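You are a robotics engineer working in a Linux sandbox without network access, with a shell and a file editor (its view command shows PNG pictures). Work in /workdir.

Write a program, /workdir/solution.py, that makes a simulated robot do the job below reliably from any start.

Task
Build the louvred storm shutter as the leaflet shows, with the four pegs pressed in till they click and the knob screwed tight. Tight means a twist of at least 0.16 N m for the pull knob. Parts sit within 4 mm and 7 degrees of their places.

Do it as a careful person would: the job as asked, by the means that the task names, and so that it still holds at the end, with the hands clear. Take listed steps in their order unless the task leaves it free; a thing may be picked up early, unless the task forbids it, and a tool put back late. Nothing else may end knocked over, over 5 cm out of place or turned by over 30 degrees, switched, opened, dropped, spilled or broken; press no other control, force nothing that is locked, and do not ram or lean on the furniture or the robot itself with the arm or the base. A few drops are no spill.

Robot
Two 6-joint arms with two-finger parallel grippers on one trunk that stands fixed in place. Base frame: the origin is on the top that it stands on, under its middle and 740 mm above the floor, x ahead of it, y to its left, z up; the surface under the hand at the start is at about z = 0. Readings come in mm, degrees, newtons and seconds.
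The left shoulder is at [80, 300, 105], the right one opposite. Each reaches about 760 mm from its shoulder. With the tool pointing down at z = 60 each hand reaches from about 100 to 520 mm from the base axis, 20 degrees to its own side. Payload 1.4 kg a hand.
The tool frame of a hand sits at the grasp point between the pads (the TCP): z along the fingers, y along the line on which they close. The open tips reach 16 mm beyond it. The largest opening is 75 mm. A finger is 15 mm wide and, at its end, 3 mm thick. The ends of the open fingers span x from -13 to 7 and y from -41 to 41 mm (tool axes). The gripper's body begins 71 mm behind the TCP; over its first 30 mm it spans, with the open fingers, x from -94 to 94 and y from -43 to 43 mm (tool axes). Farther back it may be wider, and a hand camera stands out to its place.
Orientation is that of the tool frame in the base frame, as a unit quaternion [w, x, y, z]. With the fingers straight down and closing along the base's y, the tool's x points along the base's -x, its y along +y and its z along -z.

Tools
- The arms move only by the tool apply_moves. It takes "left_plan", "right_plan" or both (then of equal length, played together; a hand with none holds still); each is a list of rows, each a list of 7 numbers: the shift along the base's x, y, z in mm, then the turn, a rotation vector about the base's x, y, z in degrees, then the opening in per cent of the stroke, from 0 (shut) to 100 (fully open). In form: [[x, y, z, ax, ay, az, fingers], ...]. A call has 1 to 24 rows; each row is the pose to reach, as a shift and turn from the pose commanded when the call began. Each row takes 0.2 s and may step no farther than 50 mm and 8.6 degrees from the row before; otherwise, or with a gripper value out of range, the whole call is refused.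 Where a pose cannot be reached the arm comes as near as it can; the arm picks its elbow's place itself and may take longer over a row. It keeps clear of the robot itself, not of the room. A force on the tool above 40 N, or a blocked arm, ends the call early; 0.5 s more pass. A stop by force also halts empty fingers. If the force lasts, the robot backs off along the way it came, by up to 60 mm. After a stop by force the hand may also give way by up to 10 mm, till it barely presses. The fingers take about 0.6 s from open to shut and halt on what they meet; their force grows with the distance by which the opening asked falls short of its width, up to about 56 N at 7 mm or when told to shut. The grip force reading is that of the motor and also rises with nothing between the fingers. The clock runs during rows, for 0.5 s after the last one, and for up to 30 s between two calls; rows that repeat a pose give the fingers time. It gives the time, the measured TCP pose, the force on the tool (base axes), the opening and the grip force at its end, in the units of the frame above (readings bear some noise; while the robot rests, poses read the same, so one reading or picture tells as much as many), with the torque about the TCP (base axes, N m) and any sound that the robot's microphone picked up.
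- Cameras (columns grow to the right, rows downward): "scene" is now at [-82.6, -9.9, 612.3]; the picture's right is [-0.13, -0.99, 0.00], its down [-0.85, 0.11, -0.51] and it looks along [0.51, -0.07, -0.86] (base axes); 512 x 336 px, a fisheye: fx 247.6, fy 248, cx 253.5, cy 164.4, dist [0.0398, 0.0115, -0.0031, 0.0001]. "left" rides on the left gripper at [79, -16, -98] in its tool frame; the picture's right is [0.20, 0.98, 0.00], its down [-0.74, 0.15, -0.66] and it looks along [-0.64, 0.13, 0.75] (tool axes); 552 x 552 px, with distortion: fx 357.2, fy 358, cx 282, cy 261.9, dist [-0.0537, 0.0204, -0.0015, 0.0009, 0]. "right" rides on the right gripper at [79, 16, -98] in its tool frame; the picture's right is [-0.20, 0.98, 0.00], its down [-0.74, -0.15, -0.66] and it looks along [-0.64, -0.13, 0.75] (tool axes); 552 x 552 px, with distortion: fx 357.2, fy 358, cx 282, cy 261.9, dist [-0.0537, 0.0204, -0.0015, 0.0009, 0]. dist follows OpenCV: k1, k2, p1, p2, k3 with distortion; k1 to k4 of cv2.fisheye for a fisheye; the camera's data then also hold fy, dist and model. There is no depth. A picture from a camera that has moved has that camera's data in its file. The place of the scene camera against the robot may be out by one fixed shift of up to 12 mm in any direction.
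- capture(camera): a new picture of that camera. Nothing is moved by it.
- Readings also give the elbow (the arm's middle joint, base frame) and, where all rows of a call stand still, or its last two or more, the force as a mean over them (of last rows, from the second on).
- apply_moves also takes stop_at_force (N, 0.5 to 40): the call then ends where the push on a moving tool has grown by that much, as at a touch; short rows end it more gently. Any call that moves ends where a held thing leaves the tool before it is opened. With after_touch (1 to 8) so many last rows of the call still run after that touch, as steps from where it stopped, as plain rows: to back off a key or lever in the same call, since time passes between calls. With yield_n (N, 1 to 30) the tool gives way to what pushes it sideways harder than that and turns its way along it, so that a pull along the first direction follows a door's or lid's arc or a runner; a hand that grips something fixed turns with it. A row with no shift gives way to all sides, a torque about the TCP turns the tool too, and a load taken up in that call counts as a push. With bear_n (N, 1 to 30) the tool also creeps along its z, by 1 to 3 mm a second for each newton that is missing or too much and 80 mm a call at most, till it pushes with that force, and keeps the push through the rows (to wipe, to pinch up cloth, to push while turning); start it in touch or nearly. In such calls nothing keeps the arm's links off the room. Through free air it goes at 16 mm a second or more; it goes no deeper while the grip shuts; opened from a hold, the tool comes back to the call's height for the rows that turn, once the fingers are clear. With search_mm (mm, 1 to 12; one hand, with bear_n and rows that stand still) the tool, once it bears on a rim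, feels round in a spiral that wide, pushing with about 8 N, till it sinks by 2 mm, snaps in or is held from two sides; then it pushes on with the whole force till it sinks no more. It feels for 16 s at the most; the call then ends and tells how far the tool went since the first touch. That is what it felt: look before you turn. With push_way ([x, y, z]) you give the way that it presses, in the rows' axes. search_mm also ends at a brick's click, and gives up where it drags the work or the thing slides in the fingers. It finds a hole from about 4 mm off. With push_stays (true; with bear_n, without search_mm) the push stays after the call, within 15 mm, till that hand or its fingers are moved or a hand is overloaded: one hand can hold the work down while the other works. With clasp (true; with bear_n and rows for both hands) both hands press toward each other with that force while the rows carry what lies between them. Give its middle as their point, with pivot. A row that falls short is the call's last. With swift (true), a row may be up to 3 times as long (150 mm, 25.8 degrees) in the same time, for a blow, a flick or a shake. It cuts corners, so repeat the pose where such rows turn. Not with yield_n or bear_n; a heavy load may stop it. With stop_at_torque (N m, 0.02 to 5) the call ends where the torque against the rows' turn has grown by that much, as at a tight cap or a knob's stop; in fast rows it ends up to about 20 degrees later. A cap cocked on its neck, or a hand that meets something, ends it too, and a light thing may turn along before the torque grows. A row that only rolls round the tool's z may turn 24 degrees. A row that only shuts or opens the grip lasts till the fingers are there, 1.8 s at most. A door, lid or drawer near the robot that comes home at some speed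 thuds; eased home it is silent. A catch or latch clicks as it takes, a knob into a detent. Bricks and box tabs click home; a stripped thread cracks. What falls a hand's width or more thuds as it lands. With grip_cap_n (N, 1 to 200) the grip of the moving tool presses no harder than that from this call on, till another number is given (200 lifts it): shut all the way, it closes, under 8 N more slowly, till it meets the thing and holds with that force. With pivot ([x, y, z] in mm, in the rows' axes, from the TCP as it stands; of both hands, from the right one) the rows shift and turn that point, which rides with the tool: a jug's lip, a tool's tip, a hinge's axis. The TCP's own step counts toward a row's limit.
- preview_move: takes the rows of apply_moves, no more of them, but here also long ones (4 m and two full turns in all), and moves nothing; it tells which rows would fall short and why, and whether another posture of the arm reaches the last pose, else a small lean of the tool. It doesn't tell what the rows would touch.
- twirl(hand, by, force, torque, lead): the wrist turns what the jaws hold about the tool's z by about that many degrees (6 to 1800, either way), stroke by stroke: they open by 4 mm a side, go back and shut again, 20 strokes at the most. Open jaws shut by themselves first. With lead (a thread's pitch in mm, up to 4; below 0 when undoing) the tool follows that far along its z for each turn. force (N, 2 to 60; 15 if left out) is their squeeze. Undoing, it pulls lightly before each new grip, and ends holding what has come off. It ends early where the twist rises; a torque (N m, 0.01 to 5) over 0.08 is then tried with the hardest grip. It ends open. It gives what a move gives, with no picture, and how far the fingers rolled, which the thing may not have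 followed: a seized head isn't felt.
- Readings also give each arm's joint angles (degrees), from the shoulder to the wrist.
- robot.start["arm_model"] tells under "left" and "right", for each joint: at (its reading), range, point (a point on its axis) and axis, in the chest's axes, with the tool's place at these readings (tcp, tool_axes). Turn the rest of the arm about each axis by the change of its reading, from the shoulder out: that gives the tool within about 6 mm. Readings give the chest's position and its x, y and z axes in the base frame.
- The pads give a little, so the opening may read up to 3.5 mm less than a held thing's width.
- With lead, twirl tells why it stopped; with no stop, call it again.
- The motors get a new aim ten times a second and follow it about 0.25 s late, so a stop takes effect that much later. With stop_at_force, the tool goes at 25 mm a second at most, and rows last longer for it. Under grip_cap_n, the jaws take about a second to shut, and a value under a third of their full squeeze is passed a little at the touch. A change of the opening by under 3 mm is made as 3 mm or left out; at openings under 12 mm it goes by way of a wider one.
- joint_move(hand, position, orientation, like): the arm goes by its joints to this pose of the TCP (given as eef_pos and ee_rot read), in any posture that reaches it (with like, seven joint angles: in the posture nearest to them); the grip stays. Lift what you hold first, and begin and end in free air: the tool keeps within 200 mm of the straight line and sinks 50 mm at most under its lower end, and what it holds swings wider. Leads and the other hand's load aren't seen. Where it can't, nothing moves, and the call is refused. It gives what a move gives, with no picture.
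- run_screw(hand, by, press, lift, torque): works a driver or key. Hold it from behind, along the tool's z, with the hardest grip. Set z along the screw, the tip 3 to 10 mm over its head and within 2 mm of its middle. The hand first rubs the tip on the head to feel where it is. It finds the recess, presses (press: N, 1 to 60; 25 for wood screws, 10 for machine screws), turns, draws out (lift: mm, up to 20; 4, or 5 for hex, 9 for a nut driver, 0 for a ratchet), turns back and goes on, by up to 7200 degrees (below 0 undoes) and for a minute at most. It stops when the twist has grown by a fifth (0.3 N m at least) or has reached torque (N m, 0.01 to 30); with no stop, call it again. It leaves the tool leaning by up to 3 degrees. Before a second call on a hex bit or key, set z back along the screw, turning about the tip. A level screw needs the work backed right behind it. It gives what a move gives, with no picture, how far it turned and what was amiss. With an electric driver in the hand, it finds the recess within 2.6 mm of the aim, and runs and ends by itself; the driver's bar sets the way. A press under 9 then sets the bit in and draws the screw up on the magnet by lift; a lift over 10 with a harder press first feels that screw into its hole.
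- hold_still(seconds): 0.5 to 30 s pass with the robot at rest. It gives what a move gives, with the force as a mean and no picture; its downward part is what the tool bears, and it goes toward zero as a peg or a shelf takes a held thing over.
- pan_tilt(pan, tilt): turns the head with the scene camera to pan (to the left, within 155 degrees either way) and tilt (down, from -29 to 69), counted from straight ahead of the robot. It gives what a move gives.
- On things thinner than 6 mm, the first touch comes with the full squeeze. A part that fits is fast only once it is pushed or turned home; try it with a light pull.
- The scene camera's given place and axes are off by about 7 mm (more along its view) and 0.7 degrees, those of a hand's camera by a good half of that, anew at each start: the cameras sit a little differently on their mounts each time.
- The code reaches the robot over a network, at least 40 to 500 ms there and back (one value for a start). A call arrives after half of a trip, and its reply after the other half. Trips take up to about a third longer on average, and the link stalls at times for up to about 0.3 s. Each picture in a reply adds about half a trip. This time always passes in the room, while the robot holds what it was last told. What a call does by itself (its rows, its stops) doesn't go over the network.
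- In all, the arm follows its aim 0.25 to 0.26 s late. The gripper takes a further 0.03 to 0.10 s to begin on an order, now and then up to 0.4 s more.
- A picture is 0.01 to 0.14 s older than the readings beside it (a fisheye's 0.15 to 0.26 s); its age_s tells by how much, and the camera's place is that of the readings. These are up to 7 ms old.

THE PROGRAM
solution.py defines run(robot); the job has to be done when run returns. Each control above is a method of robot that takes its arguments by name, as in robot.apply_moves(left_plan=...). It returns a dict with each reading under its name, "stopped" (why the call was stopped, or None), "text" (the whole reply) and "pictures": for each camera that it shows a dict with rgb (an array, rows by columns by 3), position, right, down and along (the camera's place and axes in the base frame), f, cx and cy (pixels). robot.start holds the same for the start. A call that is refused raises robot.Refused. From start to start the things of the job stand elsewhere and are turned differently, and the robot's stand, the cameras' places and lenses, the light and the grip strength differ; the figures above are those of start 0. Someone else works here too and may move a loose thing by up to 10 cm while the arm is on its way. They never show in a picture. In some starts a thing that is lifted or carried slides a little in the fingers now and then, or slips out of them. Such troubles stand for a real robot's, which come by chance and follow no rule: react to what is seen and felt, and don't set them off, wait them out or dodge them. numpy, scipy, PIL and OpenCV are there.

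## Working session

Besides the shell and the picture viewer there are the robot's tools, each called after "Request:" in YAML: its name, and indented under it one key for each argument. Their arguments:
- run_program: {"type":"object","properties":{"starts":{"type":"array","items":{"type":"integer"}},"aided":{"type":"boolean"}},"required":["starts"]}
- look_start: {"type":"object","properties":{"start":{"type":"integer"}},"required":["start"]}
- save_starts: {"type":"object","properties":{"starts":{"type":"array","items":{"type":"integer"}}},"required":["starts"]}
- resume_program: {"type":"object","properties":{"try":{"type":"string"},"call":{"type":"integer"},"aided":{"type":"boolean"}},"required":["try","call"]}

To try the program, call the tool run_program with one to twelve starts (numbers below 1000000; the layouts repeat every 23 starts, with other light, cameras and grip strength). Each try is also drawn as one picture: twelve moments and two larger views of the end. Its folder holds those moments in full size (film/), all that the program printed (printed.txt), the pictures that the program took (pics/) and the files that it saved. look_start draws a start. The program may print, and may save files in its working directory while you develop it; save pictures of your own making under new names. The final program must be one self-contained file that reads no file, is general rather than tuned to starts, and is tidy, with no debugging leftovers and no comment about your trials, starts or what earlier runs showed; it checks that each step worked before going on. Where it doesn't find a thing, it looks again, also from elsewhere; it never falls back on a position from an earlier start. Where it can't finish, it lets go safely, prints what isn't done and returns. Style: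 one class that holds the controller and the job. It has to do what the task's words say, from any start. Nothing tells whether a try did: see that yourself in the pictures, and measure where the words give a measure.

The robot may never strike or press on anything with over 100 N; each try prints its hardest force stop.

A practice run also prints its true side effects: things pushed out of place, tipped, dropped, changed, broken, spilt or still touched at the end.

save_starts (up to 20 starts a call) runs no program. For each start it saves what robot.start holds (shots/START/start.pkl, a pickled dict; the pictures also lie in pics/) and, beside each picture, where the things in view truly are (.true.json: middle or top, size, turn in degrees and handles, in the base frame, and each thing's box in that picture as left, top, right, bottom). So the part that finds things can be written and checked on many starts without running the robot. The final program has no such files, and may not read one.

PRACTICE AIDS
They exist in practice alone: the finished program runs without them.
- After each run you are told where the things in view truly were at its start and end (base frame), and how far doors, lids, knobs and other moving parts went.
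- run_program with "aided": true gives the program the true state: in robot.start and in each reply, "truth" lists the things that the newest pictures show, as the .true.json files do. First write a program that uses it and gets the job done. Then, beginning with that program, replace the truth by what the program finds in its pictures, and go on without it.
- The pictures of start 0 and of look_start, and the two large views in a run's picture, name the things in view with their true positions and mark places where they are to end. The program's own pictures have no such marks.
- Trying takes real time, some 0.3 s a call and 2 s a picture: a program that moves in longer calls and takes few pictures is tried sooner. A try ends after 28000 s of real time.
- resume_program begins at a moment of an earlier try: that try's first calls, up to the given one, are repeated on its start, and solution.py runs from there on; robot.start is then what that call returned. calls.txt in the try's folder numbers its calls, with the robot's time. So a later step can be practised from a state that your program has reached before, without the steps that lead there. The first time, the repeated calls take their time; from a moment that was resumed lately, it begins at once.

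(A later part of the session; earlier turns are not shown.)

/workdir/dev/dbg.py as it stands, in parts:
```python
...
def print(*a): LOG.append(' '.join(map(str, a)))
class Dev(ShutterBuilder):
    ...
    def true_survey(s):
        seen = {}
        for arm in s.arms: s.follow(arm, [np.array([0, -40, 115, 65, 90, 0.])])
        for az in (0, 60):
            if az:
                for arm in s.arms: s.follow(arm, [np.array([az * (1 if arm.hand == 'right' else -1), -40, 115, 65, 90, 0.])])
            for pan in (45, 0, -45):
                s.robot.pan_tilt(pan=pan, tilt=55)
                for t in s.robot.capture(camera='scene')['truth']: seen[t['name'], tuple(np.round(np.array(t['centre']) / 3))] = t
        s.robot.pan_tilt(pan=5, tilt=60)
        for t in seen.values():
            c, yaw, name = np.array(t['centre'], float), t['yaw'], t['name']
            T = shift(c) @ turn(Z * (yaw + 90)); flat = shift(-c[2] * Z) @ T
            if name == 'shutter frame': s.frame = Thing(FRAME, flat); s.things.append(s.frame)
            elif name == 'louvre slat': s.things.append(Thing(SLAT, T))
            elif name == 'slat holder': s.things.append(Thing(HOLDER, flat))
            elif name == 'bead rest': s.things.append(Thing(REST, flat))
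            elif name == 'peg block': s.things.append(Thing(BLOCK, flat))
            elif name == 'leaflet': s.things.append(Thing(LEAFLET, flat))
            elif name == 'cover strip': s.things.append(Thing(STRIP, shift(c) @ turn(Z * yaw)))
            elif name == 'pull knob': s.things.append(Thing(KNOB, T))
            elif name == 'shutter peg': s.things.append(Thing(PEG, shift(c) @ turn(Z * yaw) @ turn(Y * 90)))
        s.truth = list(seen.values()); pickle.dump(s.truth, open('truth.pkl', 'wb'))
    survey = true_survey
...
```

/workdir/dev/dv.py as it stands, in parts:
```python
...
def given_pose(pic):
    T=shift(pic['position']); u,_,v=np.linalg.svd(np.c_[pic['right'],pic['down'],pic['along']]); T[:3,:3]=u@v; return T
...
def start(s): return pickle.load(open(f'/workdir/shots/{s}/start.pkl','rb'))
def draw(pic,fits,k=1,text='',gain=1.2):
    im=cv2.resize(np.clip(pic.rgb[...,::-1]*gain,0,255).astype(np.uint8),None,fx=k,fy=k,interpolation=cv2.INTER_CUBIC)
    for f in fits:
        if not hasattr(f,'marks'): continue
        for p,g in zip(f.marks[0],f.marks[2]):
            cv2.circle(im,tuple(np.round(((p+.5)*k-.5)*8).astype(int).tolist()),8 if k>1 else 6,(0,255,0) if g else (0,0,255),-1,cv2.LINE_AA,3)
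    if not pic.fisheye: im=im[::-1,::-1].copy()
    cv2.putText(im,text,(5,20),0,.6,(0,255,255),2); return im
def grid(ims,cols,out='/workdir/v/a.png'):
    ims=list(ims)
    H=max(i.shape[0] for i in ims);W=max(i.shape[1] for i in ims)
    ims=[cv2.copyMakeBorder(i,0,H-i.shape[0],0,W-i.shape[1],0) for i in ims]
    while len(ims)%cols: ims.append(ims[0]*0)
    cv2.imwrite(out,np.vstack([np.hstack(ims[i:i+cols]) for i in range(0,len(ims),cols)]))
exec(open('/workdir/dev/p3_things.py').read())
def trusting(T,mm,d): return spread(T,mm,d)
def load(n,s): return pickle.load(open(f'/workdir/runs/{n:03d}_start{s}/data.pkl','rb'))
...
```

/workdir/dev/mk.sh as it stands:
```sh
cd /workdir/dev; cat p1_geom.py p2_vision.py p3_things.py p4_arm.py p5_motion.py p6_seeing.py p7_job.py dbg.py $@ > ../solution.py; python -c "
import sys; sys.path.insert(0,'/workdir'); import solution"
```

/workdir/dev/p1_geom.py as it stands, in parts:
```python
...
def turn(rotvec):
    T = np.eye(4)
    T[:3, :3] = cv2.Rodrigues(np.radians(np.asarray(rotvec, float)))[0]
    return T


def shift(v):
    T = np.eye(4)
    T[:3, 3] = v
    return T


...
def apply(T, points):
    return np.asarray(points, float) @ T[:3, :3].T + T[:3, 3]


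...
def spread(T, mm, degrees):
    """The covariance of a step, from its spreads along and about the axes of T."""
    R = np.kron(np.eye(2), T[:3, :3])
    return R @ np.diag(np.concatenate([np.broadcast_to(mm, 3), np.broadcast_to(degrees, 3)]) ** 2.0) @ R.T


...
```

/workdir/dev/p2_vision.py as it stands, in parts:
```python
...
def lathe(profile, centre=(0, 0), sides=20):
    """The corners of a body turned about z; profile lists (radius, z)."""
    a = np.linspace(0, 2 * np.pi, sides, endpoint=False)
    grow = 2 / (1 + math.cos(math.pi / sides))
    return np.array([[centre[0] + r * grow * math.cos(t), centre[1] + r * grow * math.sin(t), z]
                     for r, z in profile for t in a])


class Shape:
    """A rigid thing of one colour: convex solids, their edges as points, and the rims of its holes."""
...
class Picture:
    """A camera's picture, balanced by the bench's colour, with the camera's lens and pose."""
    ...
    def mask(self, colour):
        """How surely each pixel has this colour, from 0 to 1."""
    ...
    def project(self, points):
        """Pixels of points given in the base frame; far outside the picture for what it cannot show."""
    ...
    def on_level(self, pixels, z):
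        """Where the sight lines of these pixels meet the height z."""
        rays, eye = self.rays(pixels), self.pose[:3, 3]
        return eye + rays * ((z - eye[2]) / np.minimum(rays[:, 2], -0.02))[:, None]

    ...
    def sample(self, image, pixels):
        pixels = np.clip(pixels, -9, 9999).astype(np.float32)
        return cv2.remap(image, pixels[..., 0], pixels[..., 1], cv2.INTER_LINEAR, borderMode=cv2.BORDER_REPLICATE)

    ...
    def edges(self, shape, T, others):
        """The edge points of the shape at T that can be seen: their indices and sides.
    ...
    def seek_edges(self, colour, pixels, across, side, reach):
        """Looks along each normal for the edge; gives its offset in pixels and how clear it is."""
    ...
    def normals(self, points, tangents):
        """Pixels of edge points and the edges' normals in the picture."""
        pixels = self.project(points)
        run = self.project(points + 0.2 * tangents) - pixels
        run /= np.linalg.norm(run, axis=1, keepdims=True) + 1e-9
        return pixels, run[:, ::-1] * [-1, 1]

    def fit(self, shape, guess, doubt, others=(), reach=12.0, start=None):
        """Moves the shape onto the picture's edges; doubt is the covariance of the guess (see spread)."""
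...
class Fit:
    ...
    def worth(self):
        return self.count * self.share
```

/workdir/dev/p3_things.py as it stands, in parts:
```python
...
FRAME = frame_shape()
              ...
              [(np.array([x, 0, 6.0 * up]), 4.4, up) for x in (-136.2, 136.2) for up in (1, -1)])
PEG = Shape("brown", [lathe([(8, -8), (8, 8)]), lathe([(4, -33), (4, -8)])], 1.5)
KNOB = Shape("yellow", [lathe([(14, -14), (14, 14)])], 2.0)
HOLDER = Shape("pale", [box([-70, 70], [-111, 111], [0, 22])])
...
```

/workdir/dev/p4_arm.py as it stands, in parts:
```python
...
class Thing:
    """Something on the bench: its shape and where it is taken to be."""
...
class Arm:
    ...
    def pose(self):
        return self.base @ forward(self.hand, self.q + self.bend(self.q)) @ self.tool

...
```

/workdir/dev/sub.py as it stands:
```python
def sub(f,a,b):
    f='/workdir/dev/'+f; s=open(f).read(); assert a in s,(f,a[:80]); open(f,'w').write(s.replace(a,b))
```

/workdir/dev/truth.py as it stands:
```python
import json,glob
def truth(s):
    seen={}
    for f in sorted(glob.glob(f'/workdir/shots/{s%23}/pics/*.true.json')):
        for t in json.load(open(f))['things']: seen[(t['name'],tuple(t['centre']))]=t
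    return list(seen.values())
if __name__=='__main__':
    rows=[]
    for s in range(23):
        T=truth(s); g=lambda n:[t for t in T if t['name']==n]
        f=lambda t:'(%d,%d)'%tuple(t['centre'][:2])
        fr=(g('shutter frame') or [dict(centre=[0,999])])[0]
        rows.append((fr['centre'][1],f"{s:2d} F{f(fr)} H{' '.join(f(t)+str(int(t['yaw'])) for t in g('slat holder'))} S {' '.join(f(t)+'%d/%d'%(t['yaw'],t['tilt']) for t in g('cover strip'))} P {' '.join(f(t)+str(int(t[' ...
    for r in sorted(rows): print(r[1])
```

Request:
run_program:
  starts: [16]
  aided: true

```text
start 16: the program ran to its end; ended at 35 s after 19 calls; force stops 0; side effects: none; picture: runs/018_start16/film.png
truly, at the start (base frame, mm): louvre slat middle [369.0, 521.0, 29.0], turned -114.0 degrees; louvre slat middle [356.0, 492.0, 29.0], turned -114.0 degrees; louvre slat middle [344.0, 464.0, 29.0], turned -114.0 degrees; louvre slat middle [331.0, 436.0, 29.0], turned -114.0 degrees; louvre slat middle [318.0, 407.0, 29.0], turned -114.0 degrees; louvre slat middle [306.0, 379.0, 29.0], turned -114.0 degrees; louvre slat middle [293.0, 351.0, 29.0], turned -114.0 degrees; cover strip middle [286.0, -169.0, 20.0], turned -3.0 degrees; cover strip middle [283.0, -223.0, 20.0], turned -3.0 degrees; shutter peg middle [261.0, -411.0, 8.0], turned 129.0 degrees; shutter peg middle [495.0, -276.0, 8.0], turned -51.0 degrees; shutter peg middle [432.0, -320.0, 8.0], turned -15.0 degrees; shutter peg middle [468.0, -95.0, 8.0], turned 154.0 degrees; pull knob middle [487.0, -390.0, 14.0], turned 19.0 degrees; peg block middle [293.0, -295.0, 11.0], turned -90.0 degrees; bead rest middle [285.0, -196.0, 7.0], turned -93.0 degrees
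truly, at the end (base frame, mm): louvre slat middle [369.0, 521.0, 29.0], turned -114.0 degrees; louvre slat middle [356.0, 492.0, 29.0], turned -114.0 degrees; louvre slat middle [344.0, 464.0, 29.0], turned -114.0 degrees; louvre slat middle [331.0, 436.0, 29.0], turned -114.0 degrees; louvre slat middle [318.0, 407.0, 29.0], turned -114.0 degrees; louvre slat middle [306.0, 379.0, 29.0], turned -114.0 degrees; louvre slat middle [293.0, 351.0, 29.0], turned -114.0 degrees; cover strip middle [286.0, -169.0, 20.0], turned -3.0 degrees; cover strip middle [283.0, -223.0, 20.0], turned -3.0 degrees; shutter peg middle [261.0, -411.0, 8.0], turned 129.0 degrees; shutter peg middle [468.0, -95.0, 8.0], turned 154.0 degrees; slat holder middle [331.0, 436.0, 11.0], turned -114.0 degrees; bead rest middle [285.0, -196.0, 7.0], turned -93.0 degrees; peg block middle [293.0, -295.0, 11.0], turned -90.0 degrees; shutter frame middle [313.0, 90.0, 30.0], turned -90.0 degrees
]; d.calibrate(arm)
                                 ~~~~~~~~~~~^^^^^
  File "solution.py", line 969, in calibrate
    goal = self.viewpoint(arm, self.frame.pose[:3, 3] + 25 * Z, distance, used)
                               ^^^^^^^^^^^^^^^
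AttributeError: 'NoneType' object has no attribute 'pose'
```

```bash
cd /workdir/dev; python - <<'E'
from sub import sub
sub('dbg.py','''            for pan in (45, 0, -45):
                s.robot.pan_tilt(pan=pan, tilt=55)
                for t in s.robot.capture(camera='scene')['truth']: seen[t['name'], tuple(np.round(np.array(t['centre']) / 3))] = t''','''            for pan in (45, 0, -45) if az else (85, 0, -85):
                s.robot.pan_tilt(pan=pan, tilt=55)
                for t in s.robot.capture(camera='scene')['truth']: seen[t['name'], tuple(np.round(np.array(t['centre']) / 3))] = t''')
sub('dbg.py','''        seen = {}
''','''        seen = {(t['name'], tuple(np.round(np.array(t['centre']) / 3))): t for t in s.robot.start['truth']}
''')
E
sh mk.sh x10.py; python - <<'E'
from truth import truth
import collections
for s in (16,7): print(collections.Counter(t['name'] for t in truth(s)))
import pickle
print(collections.Counter(t['name'] for t in pickle.load(open('/workdir/runs/018_start16/truth.pkl','rb'))))
E
```

```text
Counter({'louvre slat': 7, 'shutter peg': 4, 'cover strip': 2, 'pull knob': 1, 'peg block': 1, 'bead rest': 1})
Counter({'louvre slat': 7, 'shutter peg': 3, 'cover strip': 2, 'pull knob': 1, 'slat holder': 1, 'shutter frame': 1, 'bead rest': 1})
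Counter({'louvre slat': 7, 'shutter peg': 4, 'cover strip': 2, 'pull knob': 1, 'peg block': 1, 'bead rest': 1, 'slat holder': 1})
```

Request:
run_program:
  starts: [16]
  aided: true

```text
start 16: the program ran to its end; ended at 37 s after 19 calls; force stops 0; side effects: none; picture: runs/019_start16/film.png
truly, at the start (base frame, mm): louvre slat middle [369.0, 521.0, 29.0], turned -114.0 degrees; louvre slat middle [356.0, 492.0, 29.0], turned -114.0 degrees; louvre slat middle [344.0, 464.0, 29.0], turned -114.0 degrees; louvre slat middle [331.0, 436.0, 29.0], turned -114.0 degrees; louvre slat middle [318.0, 407.0, 29.0], turned -114.0 degrees; louvre slat middle [306.0, 379.0, 29.0], turned -114.0 degrees; louvre slat middle [293.0, 351.0, 29.0], turned -114.0 degrees; cover strip middle [286.0, -169.0, 20.0], turned -3.0 degrees; cover strip middle [283.0, -223.0, 20.0], turned -3.0 degrees; shutter peg middle [261.0, -411.0, 8.0], turned 129.0 degrees; shutter peg middle [495.0, -276.0, 8.0], turned -51.0 degrees; shutter peg middle [432.0, -320.0, 8.0], turned -15.0 degrees; shutter peg middle [468.0, -95.0, 8.0], turned 154.0 degrees; pull knob middle [487.0, -390.0, 14.0], turned 19.0 degrees; peg block middle [293.0, -295.0, 11.0], turned -90.0 degrees; bead rest middle [285.0, -196.0, 7.0], turned -93.0 degrees
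truly, at the end (base frame, mm): louvre slat middle [369.0, 521.0, 29.0], turned -114.0 degrees; louvre slat middle [356.0, 492.0, 29.0], turned -114.0 degrees; louvre slat middle [344.0, 464.0, 29.0], turned -114.0 degrees; louvre slat middle [331.0, 436.0, 29.0], turned -114.0 degrees; louvre slat middle [318.0, 407.0, 29.0], turned -114.0 degrees; louvre slat middle [306.0, 379.0, 29.0], turned -114.0 degrees; louvre slat middle [293.0, 351.0, 29.0], turned -114.0 degrees; cover strip middle [286.0, -169.0, 20.0], turned -3.0 degrees; cover strip middle [283.0, -223.0, 20.0], turned -3.0 degrees; shutter peg middle [261.0, -411.0, 8.0], turned 129.0 degrees; shutter peg middle [468.0, -95.0, 8.0], turned 154.0 degrees; slat holder middle [331.0, 436.0, 11.0], turned -114.0 degrees; bead rest middle [285.0, -196.0, 7.0], turned -93.0 degrees; peg block middle [293.0, -295.0, 11.0], turned -90.0 degrees; shutter frame middle [313.0, 90.0, 30.0], turned -90.0 degrees
]; d.calibrate(arm)
                                 ~~~~~~~~~~~^^^^^
  File "solution.py", line 969, in calibrate
    goal = self.viewpoint(arm, self.frame.pose[:3, 3] + 25 * Z, distance, used)
                               ^^^^^^^^^^^^^^^
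AttributeError: 'NoneType' object has no attribute 'pose'
```

```bash
cd /workdir/dev; python - <<'E'
from sub import sub
sub('dbg.py','''        s.truth = list(seen.values())''','''        if s.frame is None:
            data = s.robot.capture(camera='scene')['pictures']['scene']; u, _, v = np.linalg.svd(np.c_[data['right'], data['down'], data['along']]); T = shift(data['position']); T[:3, :3] = u @ v
            p = Picture(data, T); P = p.on_level(np.argwhere(p.mask('teal') > .8)[:, ::-1], 35); P = P[(P[:, 0] > 100) & (P[:, 0] < 480) & (np.abs(P[:, 1]) < 600)]
            G = shift([*(np.percentile(P[:, :2], 3, 0) + np.percentile(P[:, :2], 97, 0)) / 2, 0]); f = p.fit(FRAME, G, spread(G, [30, 30, .1], [.1, .1, 5]), reach=15)
            s.frame = Thing(FRAME, f.pose); s.things.append(s.frame); print('frame', f.pose[:3, 3], f.share)
        s.truth = list(seen.values())''')
E
sh mk.sh x10.py
```

```text
(no output)
```

Request:
run_program:
  starts: [16]
  aided: true

```text
start 16: the program ran to its end; ended at 245 s after 85 calls; force stops 0; side effects: none; picture: runs/020_start16/film.png
truly, at the start (base frame, mm): louvre slat middle [369.0, 521.0, 29.0], turned -114.0 degrees; louvre slat middle [356.0, 492.0, 29.0], turned -114.0 degrees; louvre slat middle [344.0, 464.0, 29.0], turned -114.0 degrees; louvre slat middle [331.0, 436.0, 29.0], turned -114.0 degrees; louvre slat middle [318.0, 407.0, 29.0], turned -114.0 degrees; louvre slat middle [306.0, 379.0, 29.0], turned -114.0 degrees; louvre slat middle [293.0, 351.0, 29.0], turned -114.0 degrees; cover strip middle [286.0, -169.0, 20.0], turned -3.0 degrees; cover strip middle [283.0, -223.0, 20.0], turned -3.0 degrees; shutter peg middle [261.0, -411.0, 8.0], turned 129.0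 degrees; shutter peg middle [495.0, -276.0, 8.0], turned -51.0 degrees; shutter peg middle [432.0, -320.0, 8.0], turned -15.0 degrees; shutter peg middle [468.0, -95.0, 8.0], turned 154.0 degrees; pull knob middle [487.0, -390.0, 14.0], turned 19.0 degrees; peg block middle [293.0, -295.0, 11.0], turned -90.0 degrees; bead rest middle [285.0, -196.0, 7.0], turned -93.0 degrees
truly, at the end (base frame, mm): louvre slat middle [369.0, 521.0, 29.0], turned -114.0 degrees; louvre slat middle [356.0, 492.0, 29.0], turned -114.0 degrees; louvre slat middle [344.0, 464.0, 29.0], turned -114.0 degrees; louvre slat middle [331.0, 436.0, 29.0], turned -114.0 degrees; louvre slat middle [318.0, 407.0, 29.0], turned -114.0 degrees; louvre slat middle [306.0, 379.0, 29.0], turned -114.0 degrees; louvre slat middle [293.0, 351.0, 29.0], turned -114.0 degrees; cover strip middle [286.0, -169.0, 20.0], turned -3.0 degrees; cover strip middle [283.0, -223.0, 20.0], turned -3.0 degrees; shutter peg middle [432.0, -320.0, 8.0], turned -15.0 degrees; shutter peg middle [468.0, -95.0, 8.0], turned 154.0 degrees; pull knob middle [487.0, -390.0, 14.0], turned 19.0 degrees; bead rest middle [285.0, -196.0, 7.0], turned -93.0 degrees; peg block middle [293.0, -295.0, 11.0], turned -90.0 degrees; slat holder middle [331.0, 436.0, 11.0], turned -114.0 degrees; shutter frame middle [313.0, 90.0, 30.0], turned -90.0 degrees
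   route r t238 [ 23.  25.  88.  70.  90. -98.] 2 0.0s
```

```bash
cd /workdir/dev; cat > t9.py <<'E'
from dv import *
S=[x for x in pickle.load(open('/workdir/runs/020_start16/store.pkl','rb')) if 'target' in x]
ims=[]
for x in S:
    p=Picture(x['data'],x['pose'],x['balance']); px=p.project(x['target'][2][None])[0]
    im=cv2.getRectSubPix(x['data']['rgb'],(140,140),tuple(map(float,px)))
    ims.append(cv2.resize(np.clip(im[::-1,::-1,::-1]*1.3,0,255).astype(np.uint8),None,fx=1.7,fy=1.7,interpolation=cv2.INTER_CUBIC))
grid(ims,5)
E
python t9.py
```

```text
(no output)
```

View /workdir/v/a.png

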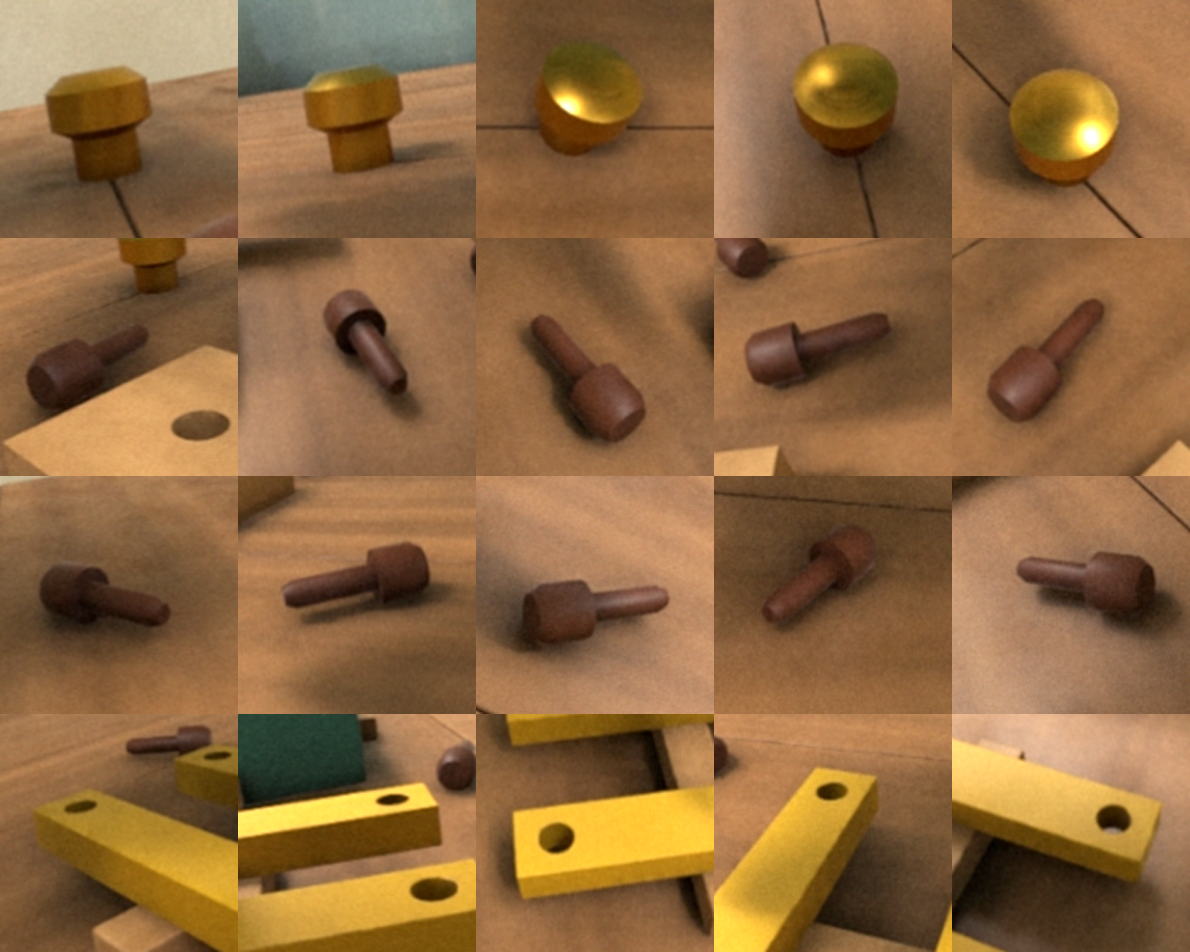

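```bash
cd /workdir/dev; cat > t10.py <<'E'
from dv import *
from scipy.optimize import minimize
S=[x for x in pickle.load(open('/workdir/runs/020_start16/store.pkl','rb')) if 'target' in x]
for x in S: x['p']=Picture(x['data'],x['pose'],x['balance'])
def peg(v): return Shape('brown',[lathe([(8,-8+v[0]),(8,8-v[1]),(8-v[2],8)]),lathe([(v[3]-v[5],-33),(v[3],-33+v[4]),(v[3],-7+v[0])])],1.5,enough=15)
def knob(v): return Shape('yellow',[lathe([(14,v[0]),(14,v[1]),(v[2],14)]),lathe([(v[3],-14),(v[3],v[0]+.5)])],1.5,enough=15)
def resid(p,sh,T):
    idx,side=p.edges(sh,T,[]); u=side!=0; idx=idx[u]; side=side[u]
    px,ac=p.normals(apply(T,sh.points[idx]),sh.tangents[idx]@T[:3,:3].T); o,c=p.seek_edges(sh.colour,px,ac,side,4.)
    return np.mean(np.where(c>.12,np.minimum(o*o,2.5),2.5))
ims=[]
for name,mk,v in (('peg',peg,[0,2.5,2.5,4,4,1.5]),('knob',knob,[0,10,9,9])):
    V=[x for x in S if x['target'][0]==name]; v=np.array(v,float); sh=mk(v)
    for x in V:
        T=x['target'][1]; best=None
        for G in ([T@shift([0,0,12.5]),T@turn(X*180)@shift([0,0,12.5])] if name=='peg' else [T]):
            for d in np.vstack([np.zeros(3),5*np.eye(3),-5*np.eye(3)]):
                f=x['p'].fit(sh,G,spread(G,6,6),reach=16,start=shift(d)@G)
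                if best is None or f.worth()>best.worth(): best=f
        x['T']=best.pose
    for it in range(3):
        r=minimize(lambda v:(lambda sh:sum(resid(x['p'],sh,x['T']) for x in V))(mk(v)),v,method='Nelder-Mead',options=dict(maxfev=120,initial_simplex=v+np.vstack([0*v,np.eye(len(v))*.7])))
        v=r.x; sh=mk(v)
        for x in V: x['f']=x['p'].fit(sh,x['T'],spread(x['T'],6,6),reach=4); x['T']=x['f'].pose
        print(name,v,r.fun/len(V),[round(x['f'].share,2) for x in V])
    for x in V:
        print('  ',x['T'][:3,3],x['T'][:3,2])
        im=draw(x['p'],[x['f']],2); px=(551-x['p'].project(x['target'][2][None])[0])*2; ims.append(cv2.getRectSubPix(im,(230,230),tuple(map(float,px))))
grid(ims,5)
E
python t10.py
```

```text
peg [0.57 2.77 2.5  3.95 3.82 1.36] 1.4337071970733564 [0.11, 0.12, 0.06, 0.11, 0.16, 0.8, 0.82, 0.86, 0.85, 0.86]
peg [0.68 3.11 2.68 4.05 3.71 1.38] 1.407937050099037 [0.12, 0.13, 0.08, 0.12, 0.15, 0.82, 0.81, 0.87, 0.87, 0.85]
peg [0.65 3.95 2.56 4.   3.6  1.44] 1.3799251283134024 [0.14, 0.12, 0.09, 0.11, 0.14, 0.81, 0.83, 0.84, 0.87, 0.82]
   [ 442.63 -324.09    5.21] [ 0.97 -0.25  0.01]
   [ 412.62 -317.9     5.91] [-0.97  0.23  0.01]
   [ 443.26 -317.47    4.38] [ 0.97 -0.23  0.04]
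   [ 442.25 -326.38    4.55] [ 0.97 -0.24  0.05]
   [ 444.47 -325.42    8.93] [ 0.97 -0.21  0.06]
   [ 273.51 -419.62    7.97] [ 0.66 -0.75  0.02]
   [ 273.41 -418.8    10.2 ] [ 0.55 -0.83  0.04]
   [ 270.63 -418.24    6.31] [ 0.6  -0.8  -0.06]
   [ 274.13 -417.23    9.94] [ 0.62 -0.78  0.03]
   [ 274.23 -416.52    7.76] [ 0.65 -0.76 -0.03]
knob [-0.25  9.96  8.8   8.99] 0.32188305140066314 [0.86, 0.84, 0.9, 1.0, 0.97]
knob [-0.4  10.14  8.52  9.  ] 0.33082310792442754 [0.9, 0.88, 0.9, 0.99, 0.99]
knob [-0.29 10.03  8.65  9.05] 0.3222815852435966 [0.88, 0.86, 0.91, 0.98, 0.99]
   [ 491.96 -387.71   14.24] [ 0.   -0.02  1.  ]
   [ 493.76 -386.51   13.48] [0.01 0.01 1.  ]
   [ 493.24 -387.82   13.25] [0. 0. 1.]
   [ 491.58 -385.7    13.76] [-0.   -0.01  1.  ]
   [ 491.32 -387.51   14.5 ] [-0.    0.01  1.  ]
```

View /workdir/v/a.png

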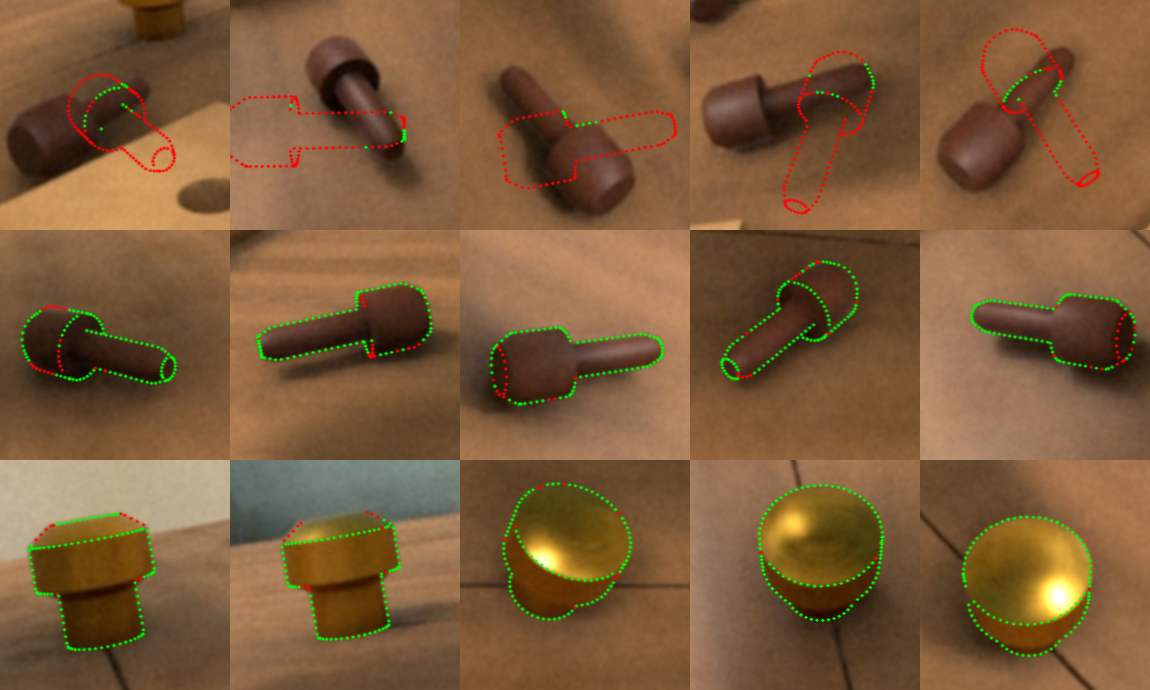

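```bash
cd /workdir/dev; python - <<'E'
from sub import sub
sub('p3_things.py','''PEG = Shape("brown", [lathe([(8, -8), (8, 8)]), lathe([(4, -33), (4, -8)])], 1.5)
KNOB = Shape("yellow", [lathe([(14, -14), (14, 14)])], 2.0)''','''PEG = Shape("brown", [lathe([(8, -7.6), (8, 5), (5.5, 8)]), lathe([(2.6, -33), (4, -29.3), (4, -7)])], 1.5, enough=12)
KNOB = Shape("yellow", [lathe([(14, -0.2), (14, 10), (8.6, 14)]), lathe([(9, -14), (9, 0.5)])], 1.5, enough=15)''')
E
cat > t11.py <<'E'
from dv import *
xs=np.arange(760,-40,-3.);ys=np.arange(760,-900,-3.)
P=np.stack([*np.meshgrid(xs,ys,indexing='ij'),np.full((len(xs),len(ys)),15.)],-1)
ims=[]
for s in (25,26,38,45):
    out,qs=pickle.load(open(glob.glob(f'/workdir/runs/01[67]_start{s}/survey.pkl')[0],'rb'))
    pics=[Picture(d,given_pose(d)) for d,_ in out]; px=[p.project(P) for p in pics]
    best=np.argmin([np.abs((x-p.size/2)/p.size).max(-1) for p,x in zip(pics,px)],0)
    g=lambda f:np.choose(best if f(pics[0]).ndim==2 else best[...,None],[p.sample(f(p),x) for p,x in zip(pics,px)])
    rgb=g(lambda p:p.rgb); red=g(lambda p:p.red); blue=g(lambda p:p.blue); light=g(lambda p:p.light)
    wood=((np.abs(red-.27)<.14)&(np.abs(blue+.38)<.14)).astype(np.float32)
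    lvl=cv2.GaussianBlur(light*wood,(0,0),25)/(cv2.GaussianBlur(wood,(0,0),25)+1e-4)
    sc=(light-lvl-2*(red-.3))*wood
    ims+=[np.clip(rgb[...,::-1]*1.3,0,255).astype(np.uint8),cv2.applyColorMap(np.clip(sc*400+60,0,255).astype(np.uint8),cv2.COLORMAP_INFERNO)]
grid(ims,2)
E
python t11.py
```

```text
(no output)
```

View /workdir/v/a.png

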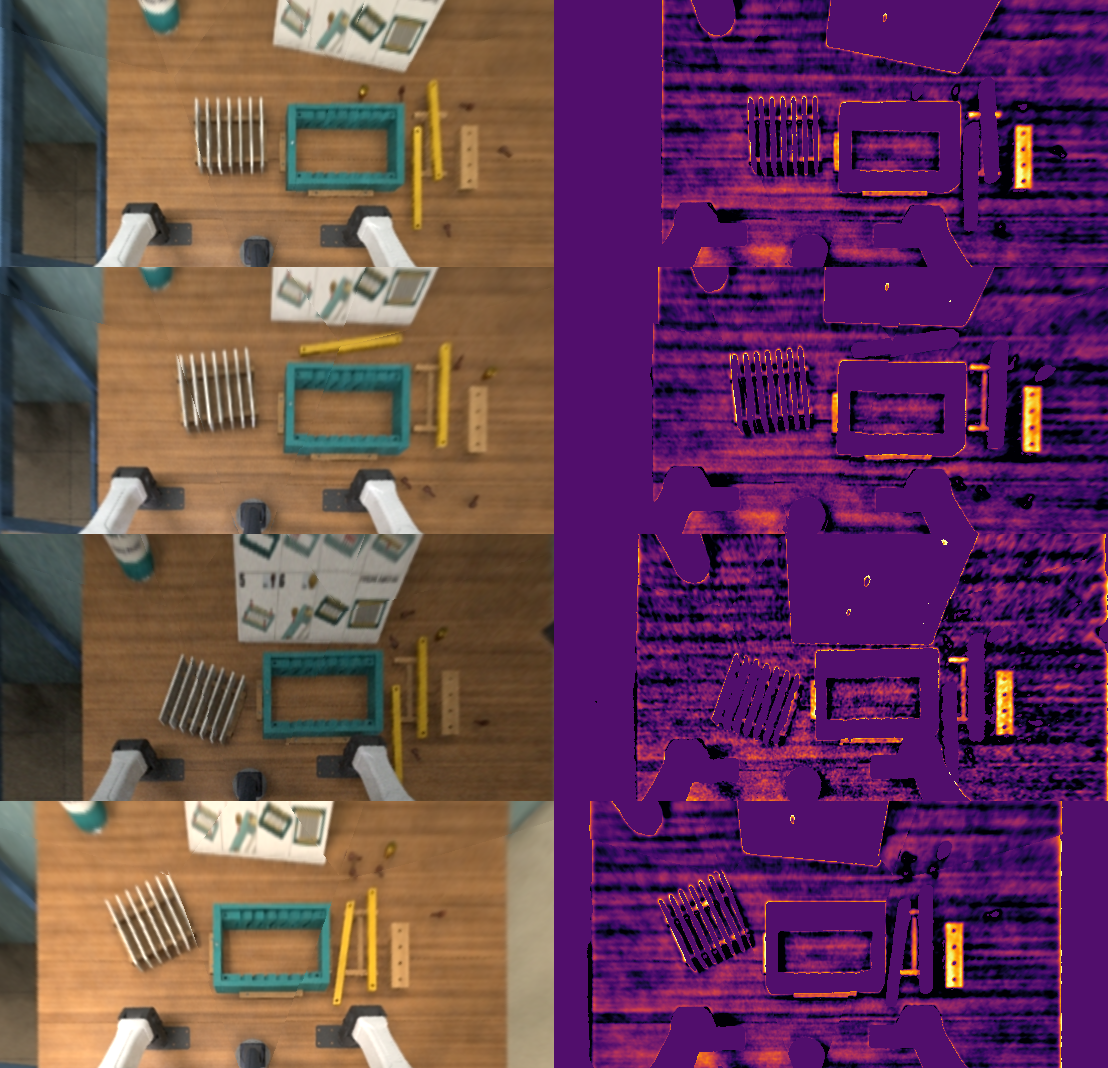

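```bash
cd /workdir/dev; cat > t12.py <<'E'
from dv import *
from truth import truth
ims=[]
for s in (25,26,38,45):
    out,qs=pickle.load(open(glob.glob(f'/workdir/runs/01[67]_start{s}/survey.pkl')[0],'rb'))
    L=[t for _,tr in out for t in tr if t['name']=='leaflet']+[t for t in truth(s) if t['name']=='leaflet']
    print(s,L[:1])
    d=out[1][0]; p=Picture(d,given_pose(d)); im=np.clip(d['rgb'][...,::-1]*1.2,0,255).astype(np.uint8)
    ims.append(cv2.resize(im[:170,130:450],None,fx=1.8,fy=1.8,interpolation=cv2.INTER_CUBIC))
grid(ims,2)
print({t['name'] for s in range(23) for t in truth(s)})
for s in range(23):
    T=truth(s); g=lambda n:([t for t in T if t['name']==n] or [None])[0]; F=g('shutter frame')
    if F: print(s,F['centre'][:2],F['yaw'],[(n[:5],(np.array(g(n)['centre'][:2])-F['centre'][:2]).tolist(),g(n)['yaw']) for n in ('leaflet','bead rest','peg block') if g(n)])
E
python t12.py
```

```text
25 []
26 [{'name': 'leaflet', 'centre': [687.0, -260.0, 133.0], 'size': [420.0, 193.0, 265.0], 'yaw': -91.0, 'tilt': 0, 'foot_top_z': [0.0, 265.0], 'box': [184, 20, 310, 115]}]
38 [{'name': 'leaflet', 'centre': [538.0, -179.0, 133.0], 'size': [420.0, 193.0, 265.0], 'yaw': -91.0, 'tilt': 0, 'foot_top_z': [0.0, 265.0], 'box': [128, 24, 284, 145]}]
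45 []
{'shutter frame', 'peg block', 'paint tin', 'slat holder', 'bead rest', 'louvre slat', 'pull knob', 'cover strip', 'shutter peg', 'leaflet'}
1 [313.0, -360.0] -90.0 [('leafl', [318.0, 122.0], -85.0)]
2 [313.0, -260.0] -90.0 [('bead ', [25.0, -275.0], -90.0)]
3 [313.0, -260.0] -90.0 [('leafl', [374.0, 0.0], -91.0), ('bead ', [48.0, -258.0], -91.0)]
5 [313.0, -260.0] -90.0 [('leafl', [341.0, -117.0], -84.0), ('bead ', [58.0, -277.0], -79.0)]
6 [313.0, -260.0] -90.0 [('bead ', [25.0, -275.0], -90.0)]
7 [313.0, -160.0] -90.0 [('bead ', [-4.0, -284.0], -92.0)]
10 [313.0, 240.0] -90.0 [('peg b', [-20.0, -385.0], -90.0)]
11 [263.0, -310.0] -90.0 [('leafl', [380.0, 16.0], -97.0)]
13 [313.0, -160.0] -90.0 [('bead ', [-24.0, -285.0], -94.0)]
14 [313.0, -260.0] -90.0 [('leafl', [310.0, 91.0], -93.0), ('bead ', [2.0, -283.0], -87.0)]
15 [263.0, -210.0] -90.0 [('leafl', [275.0, 31.0], -91.0)]
17 [313.0, -160.0] -90.0 []
18 [313.0, -260.0] -90.0 [('bead ', [47.0, -276.0], -85.0)]
20 [313.0, 40.0] -90.0 [('bead ', [-43.0, -278.0], -93.0), ('peg b', [-20.0, -385.0], -90.0)]
22 [313.0, -60.0] -90.0 [('bead ', [25.0, -275.0], -90.0), ('peg b', [-20.0, -385.0], -90.0)]
```

View /workdir/v/a.png

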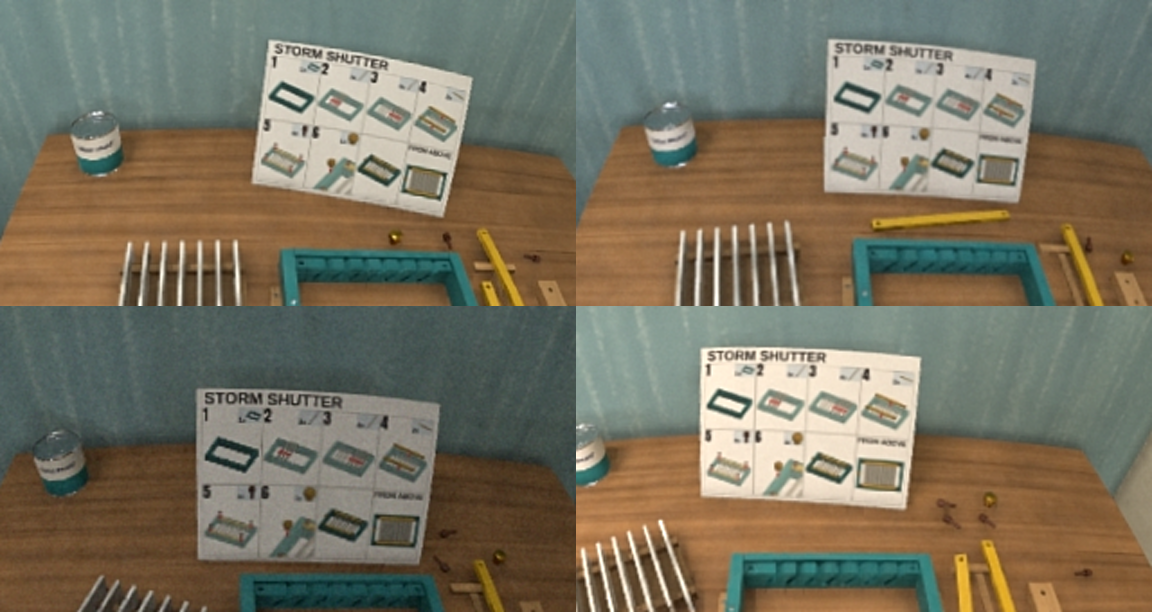

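```bash
cd /workdir/dev; cat > t13.py <<'E'
from dv import *
out,qs=pickle.load(open(glob.glob(f'/workdir/runs/01[67]_start26/survey.pkl')[0],'rb'))
d=out[1][0]; p=Picture(d,given_pose(d))
print(p.on_level(np.array([[268.3,106],[376,112.8]]),0), p.on_level(np.array([[270.6,21.7],[385,33.3]]),265))
S=[x for x in pickle.load(open('/workdir/runs/020_start16/store.pkl','rb')) if 'target' in x]
x=S[13]; cv2.imwrite('/workdir/v/a.png',np.hstack([np.clip(S[k]['data']['rgb'][::-1,::-1,::-1]*1.25,0,255).astype(np.uint8) for k in (16,18)]))
E
python t13.py; cp -r /workdir/dev /workdir/dev_old1
```

```text
[[ 619.44  -55.55    0.  ]
 [ 602.96 -484.71    0.  ]] [[ 774.69  -60.12  265.  ]
 [ 765.9  -491.83  265.  ]]
```

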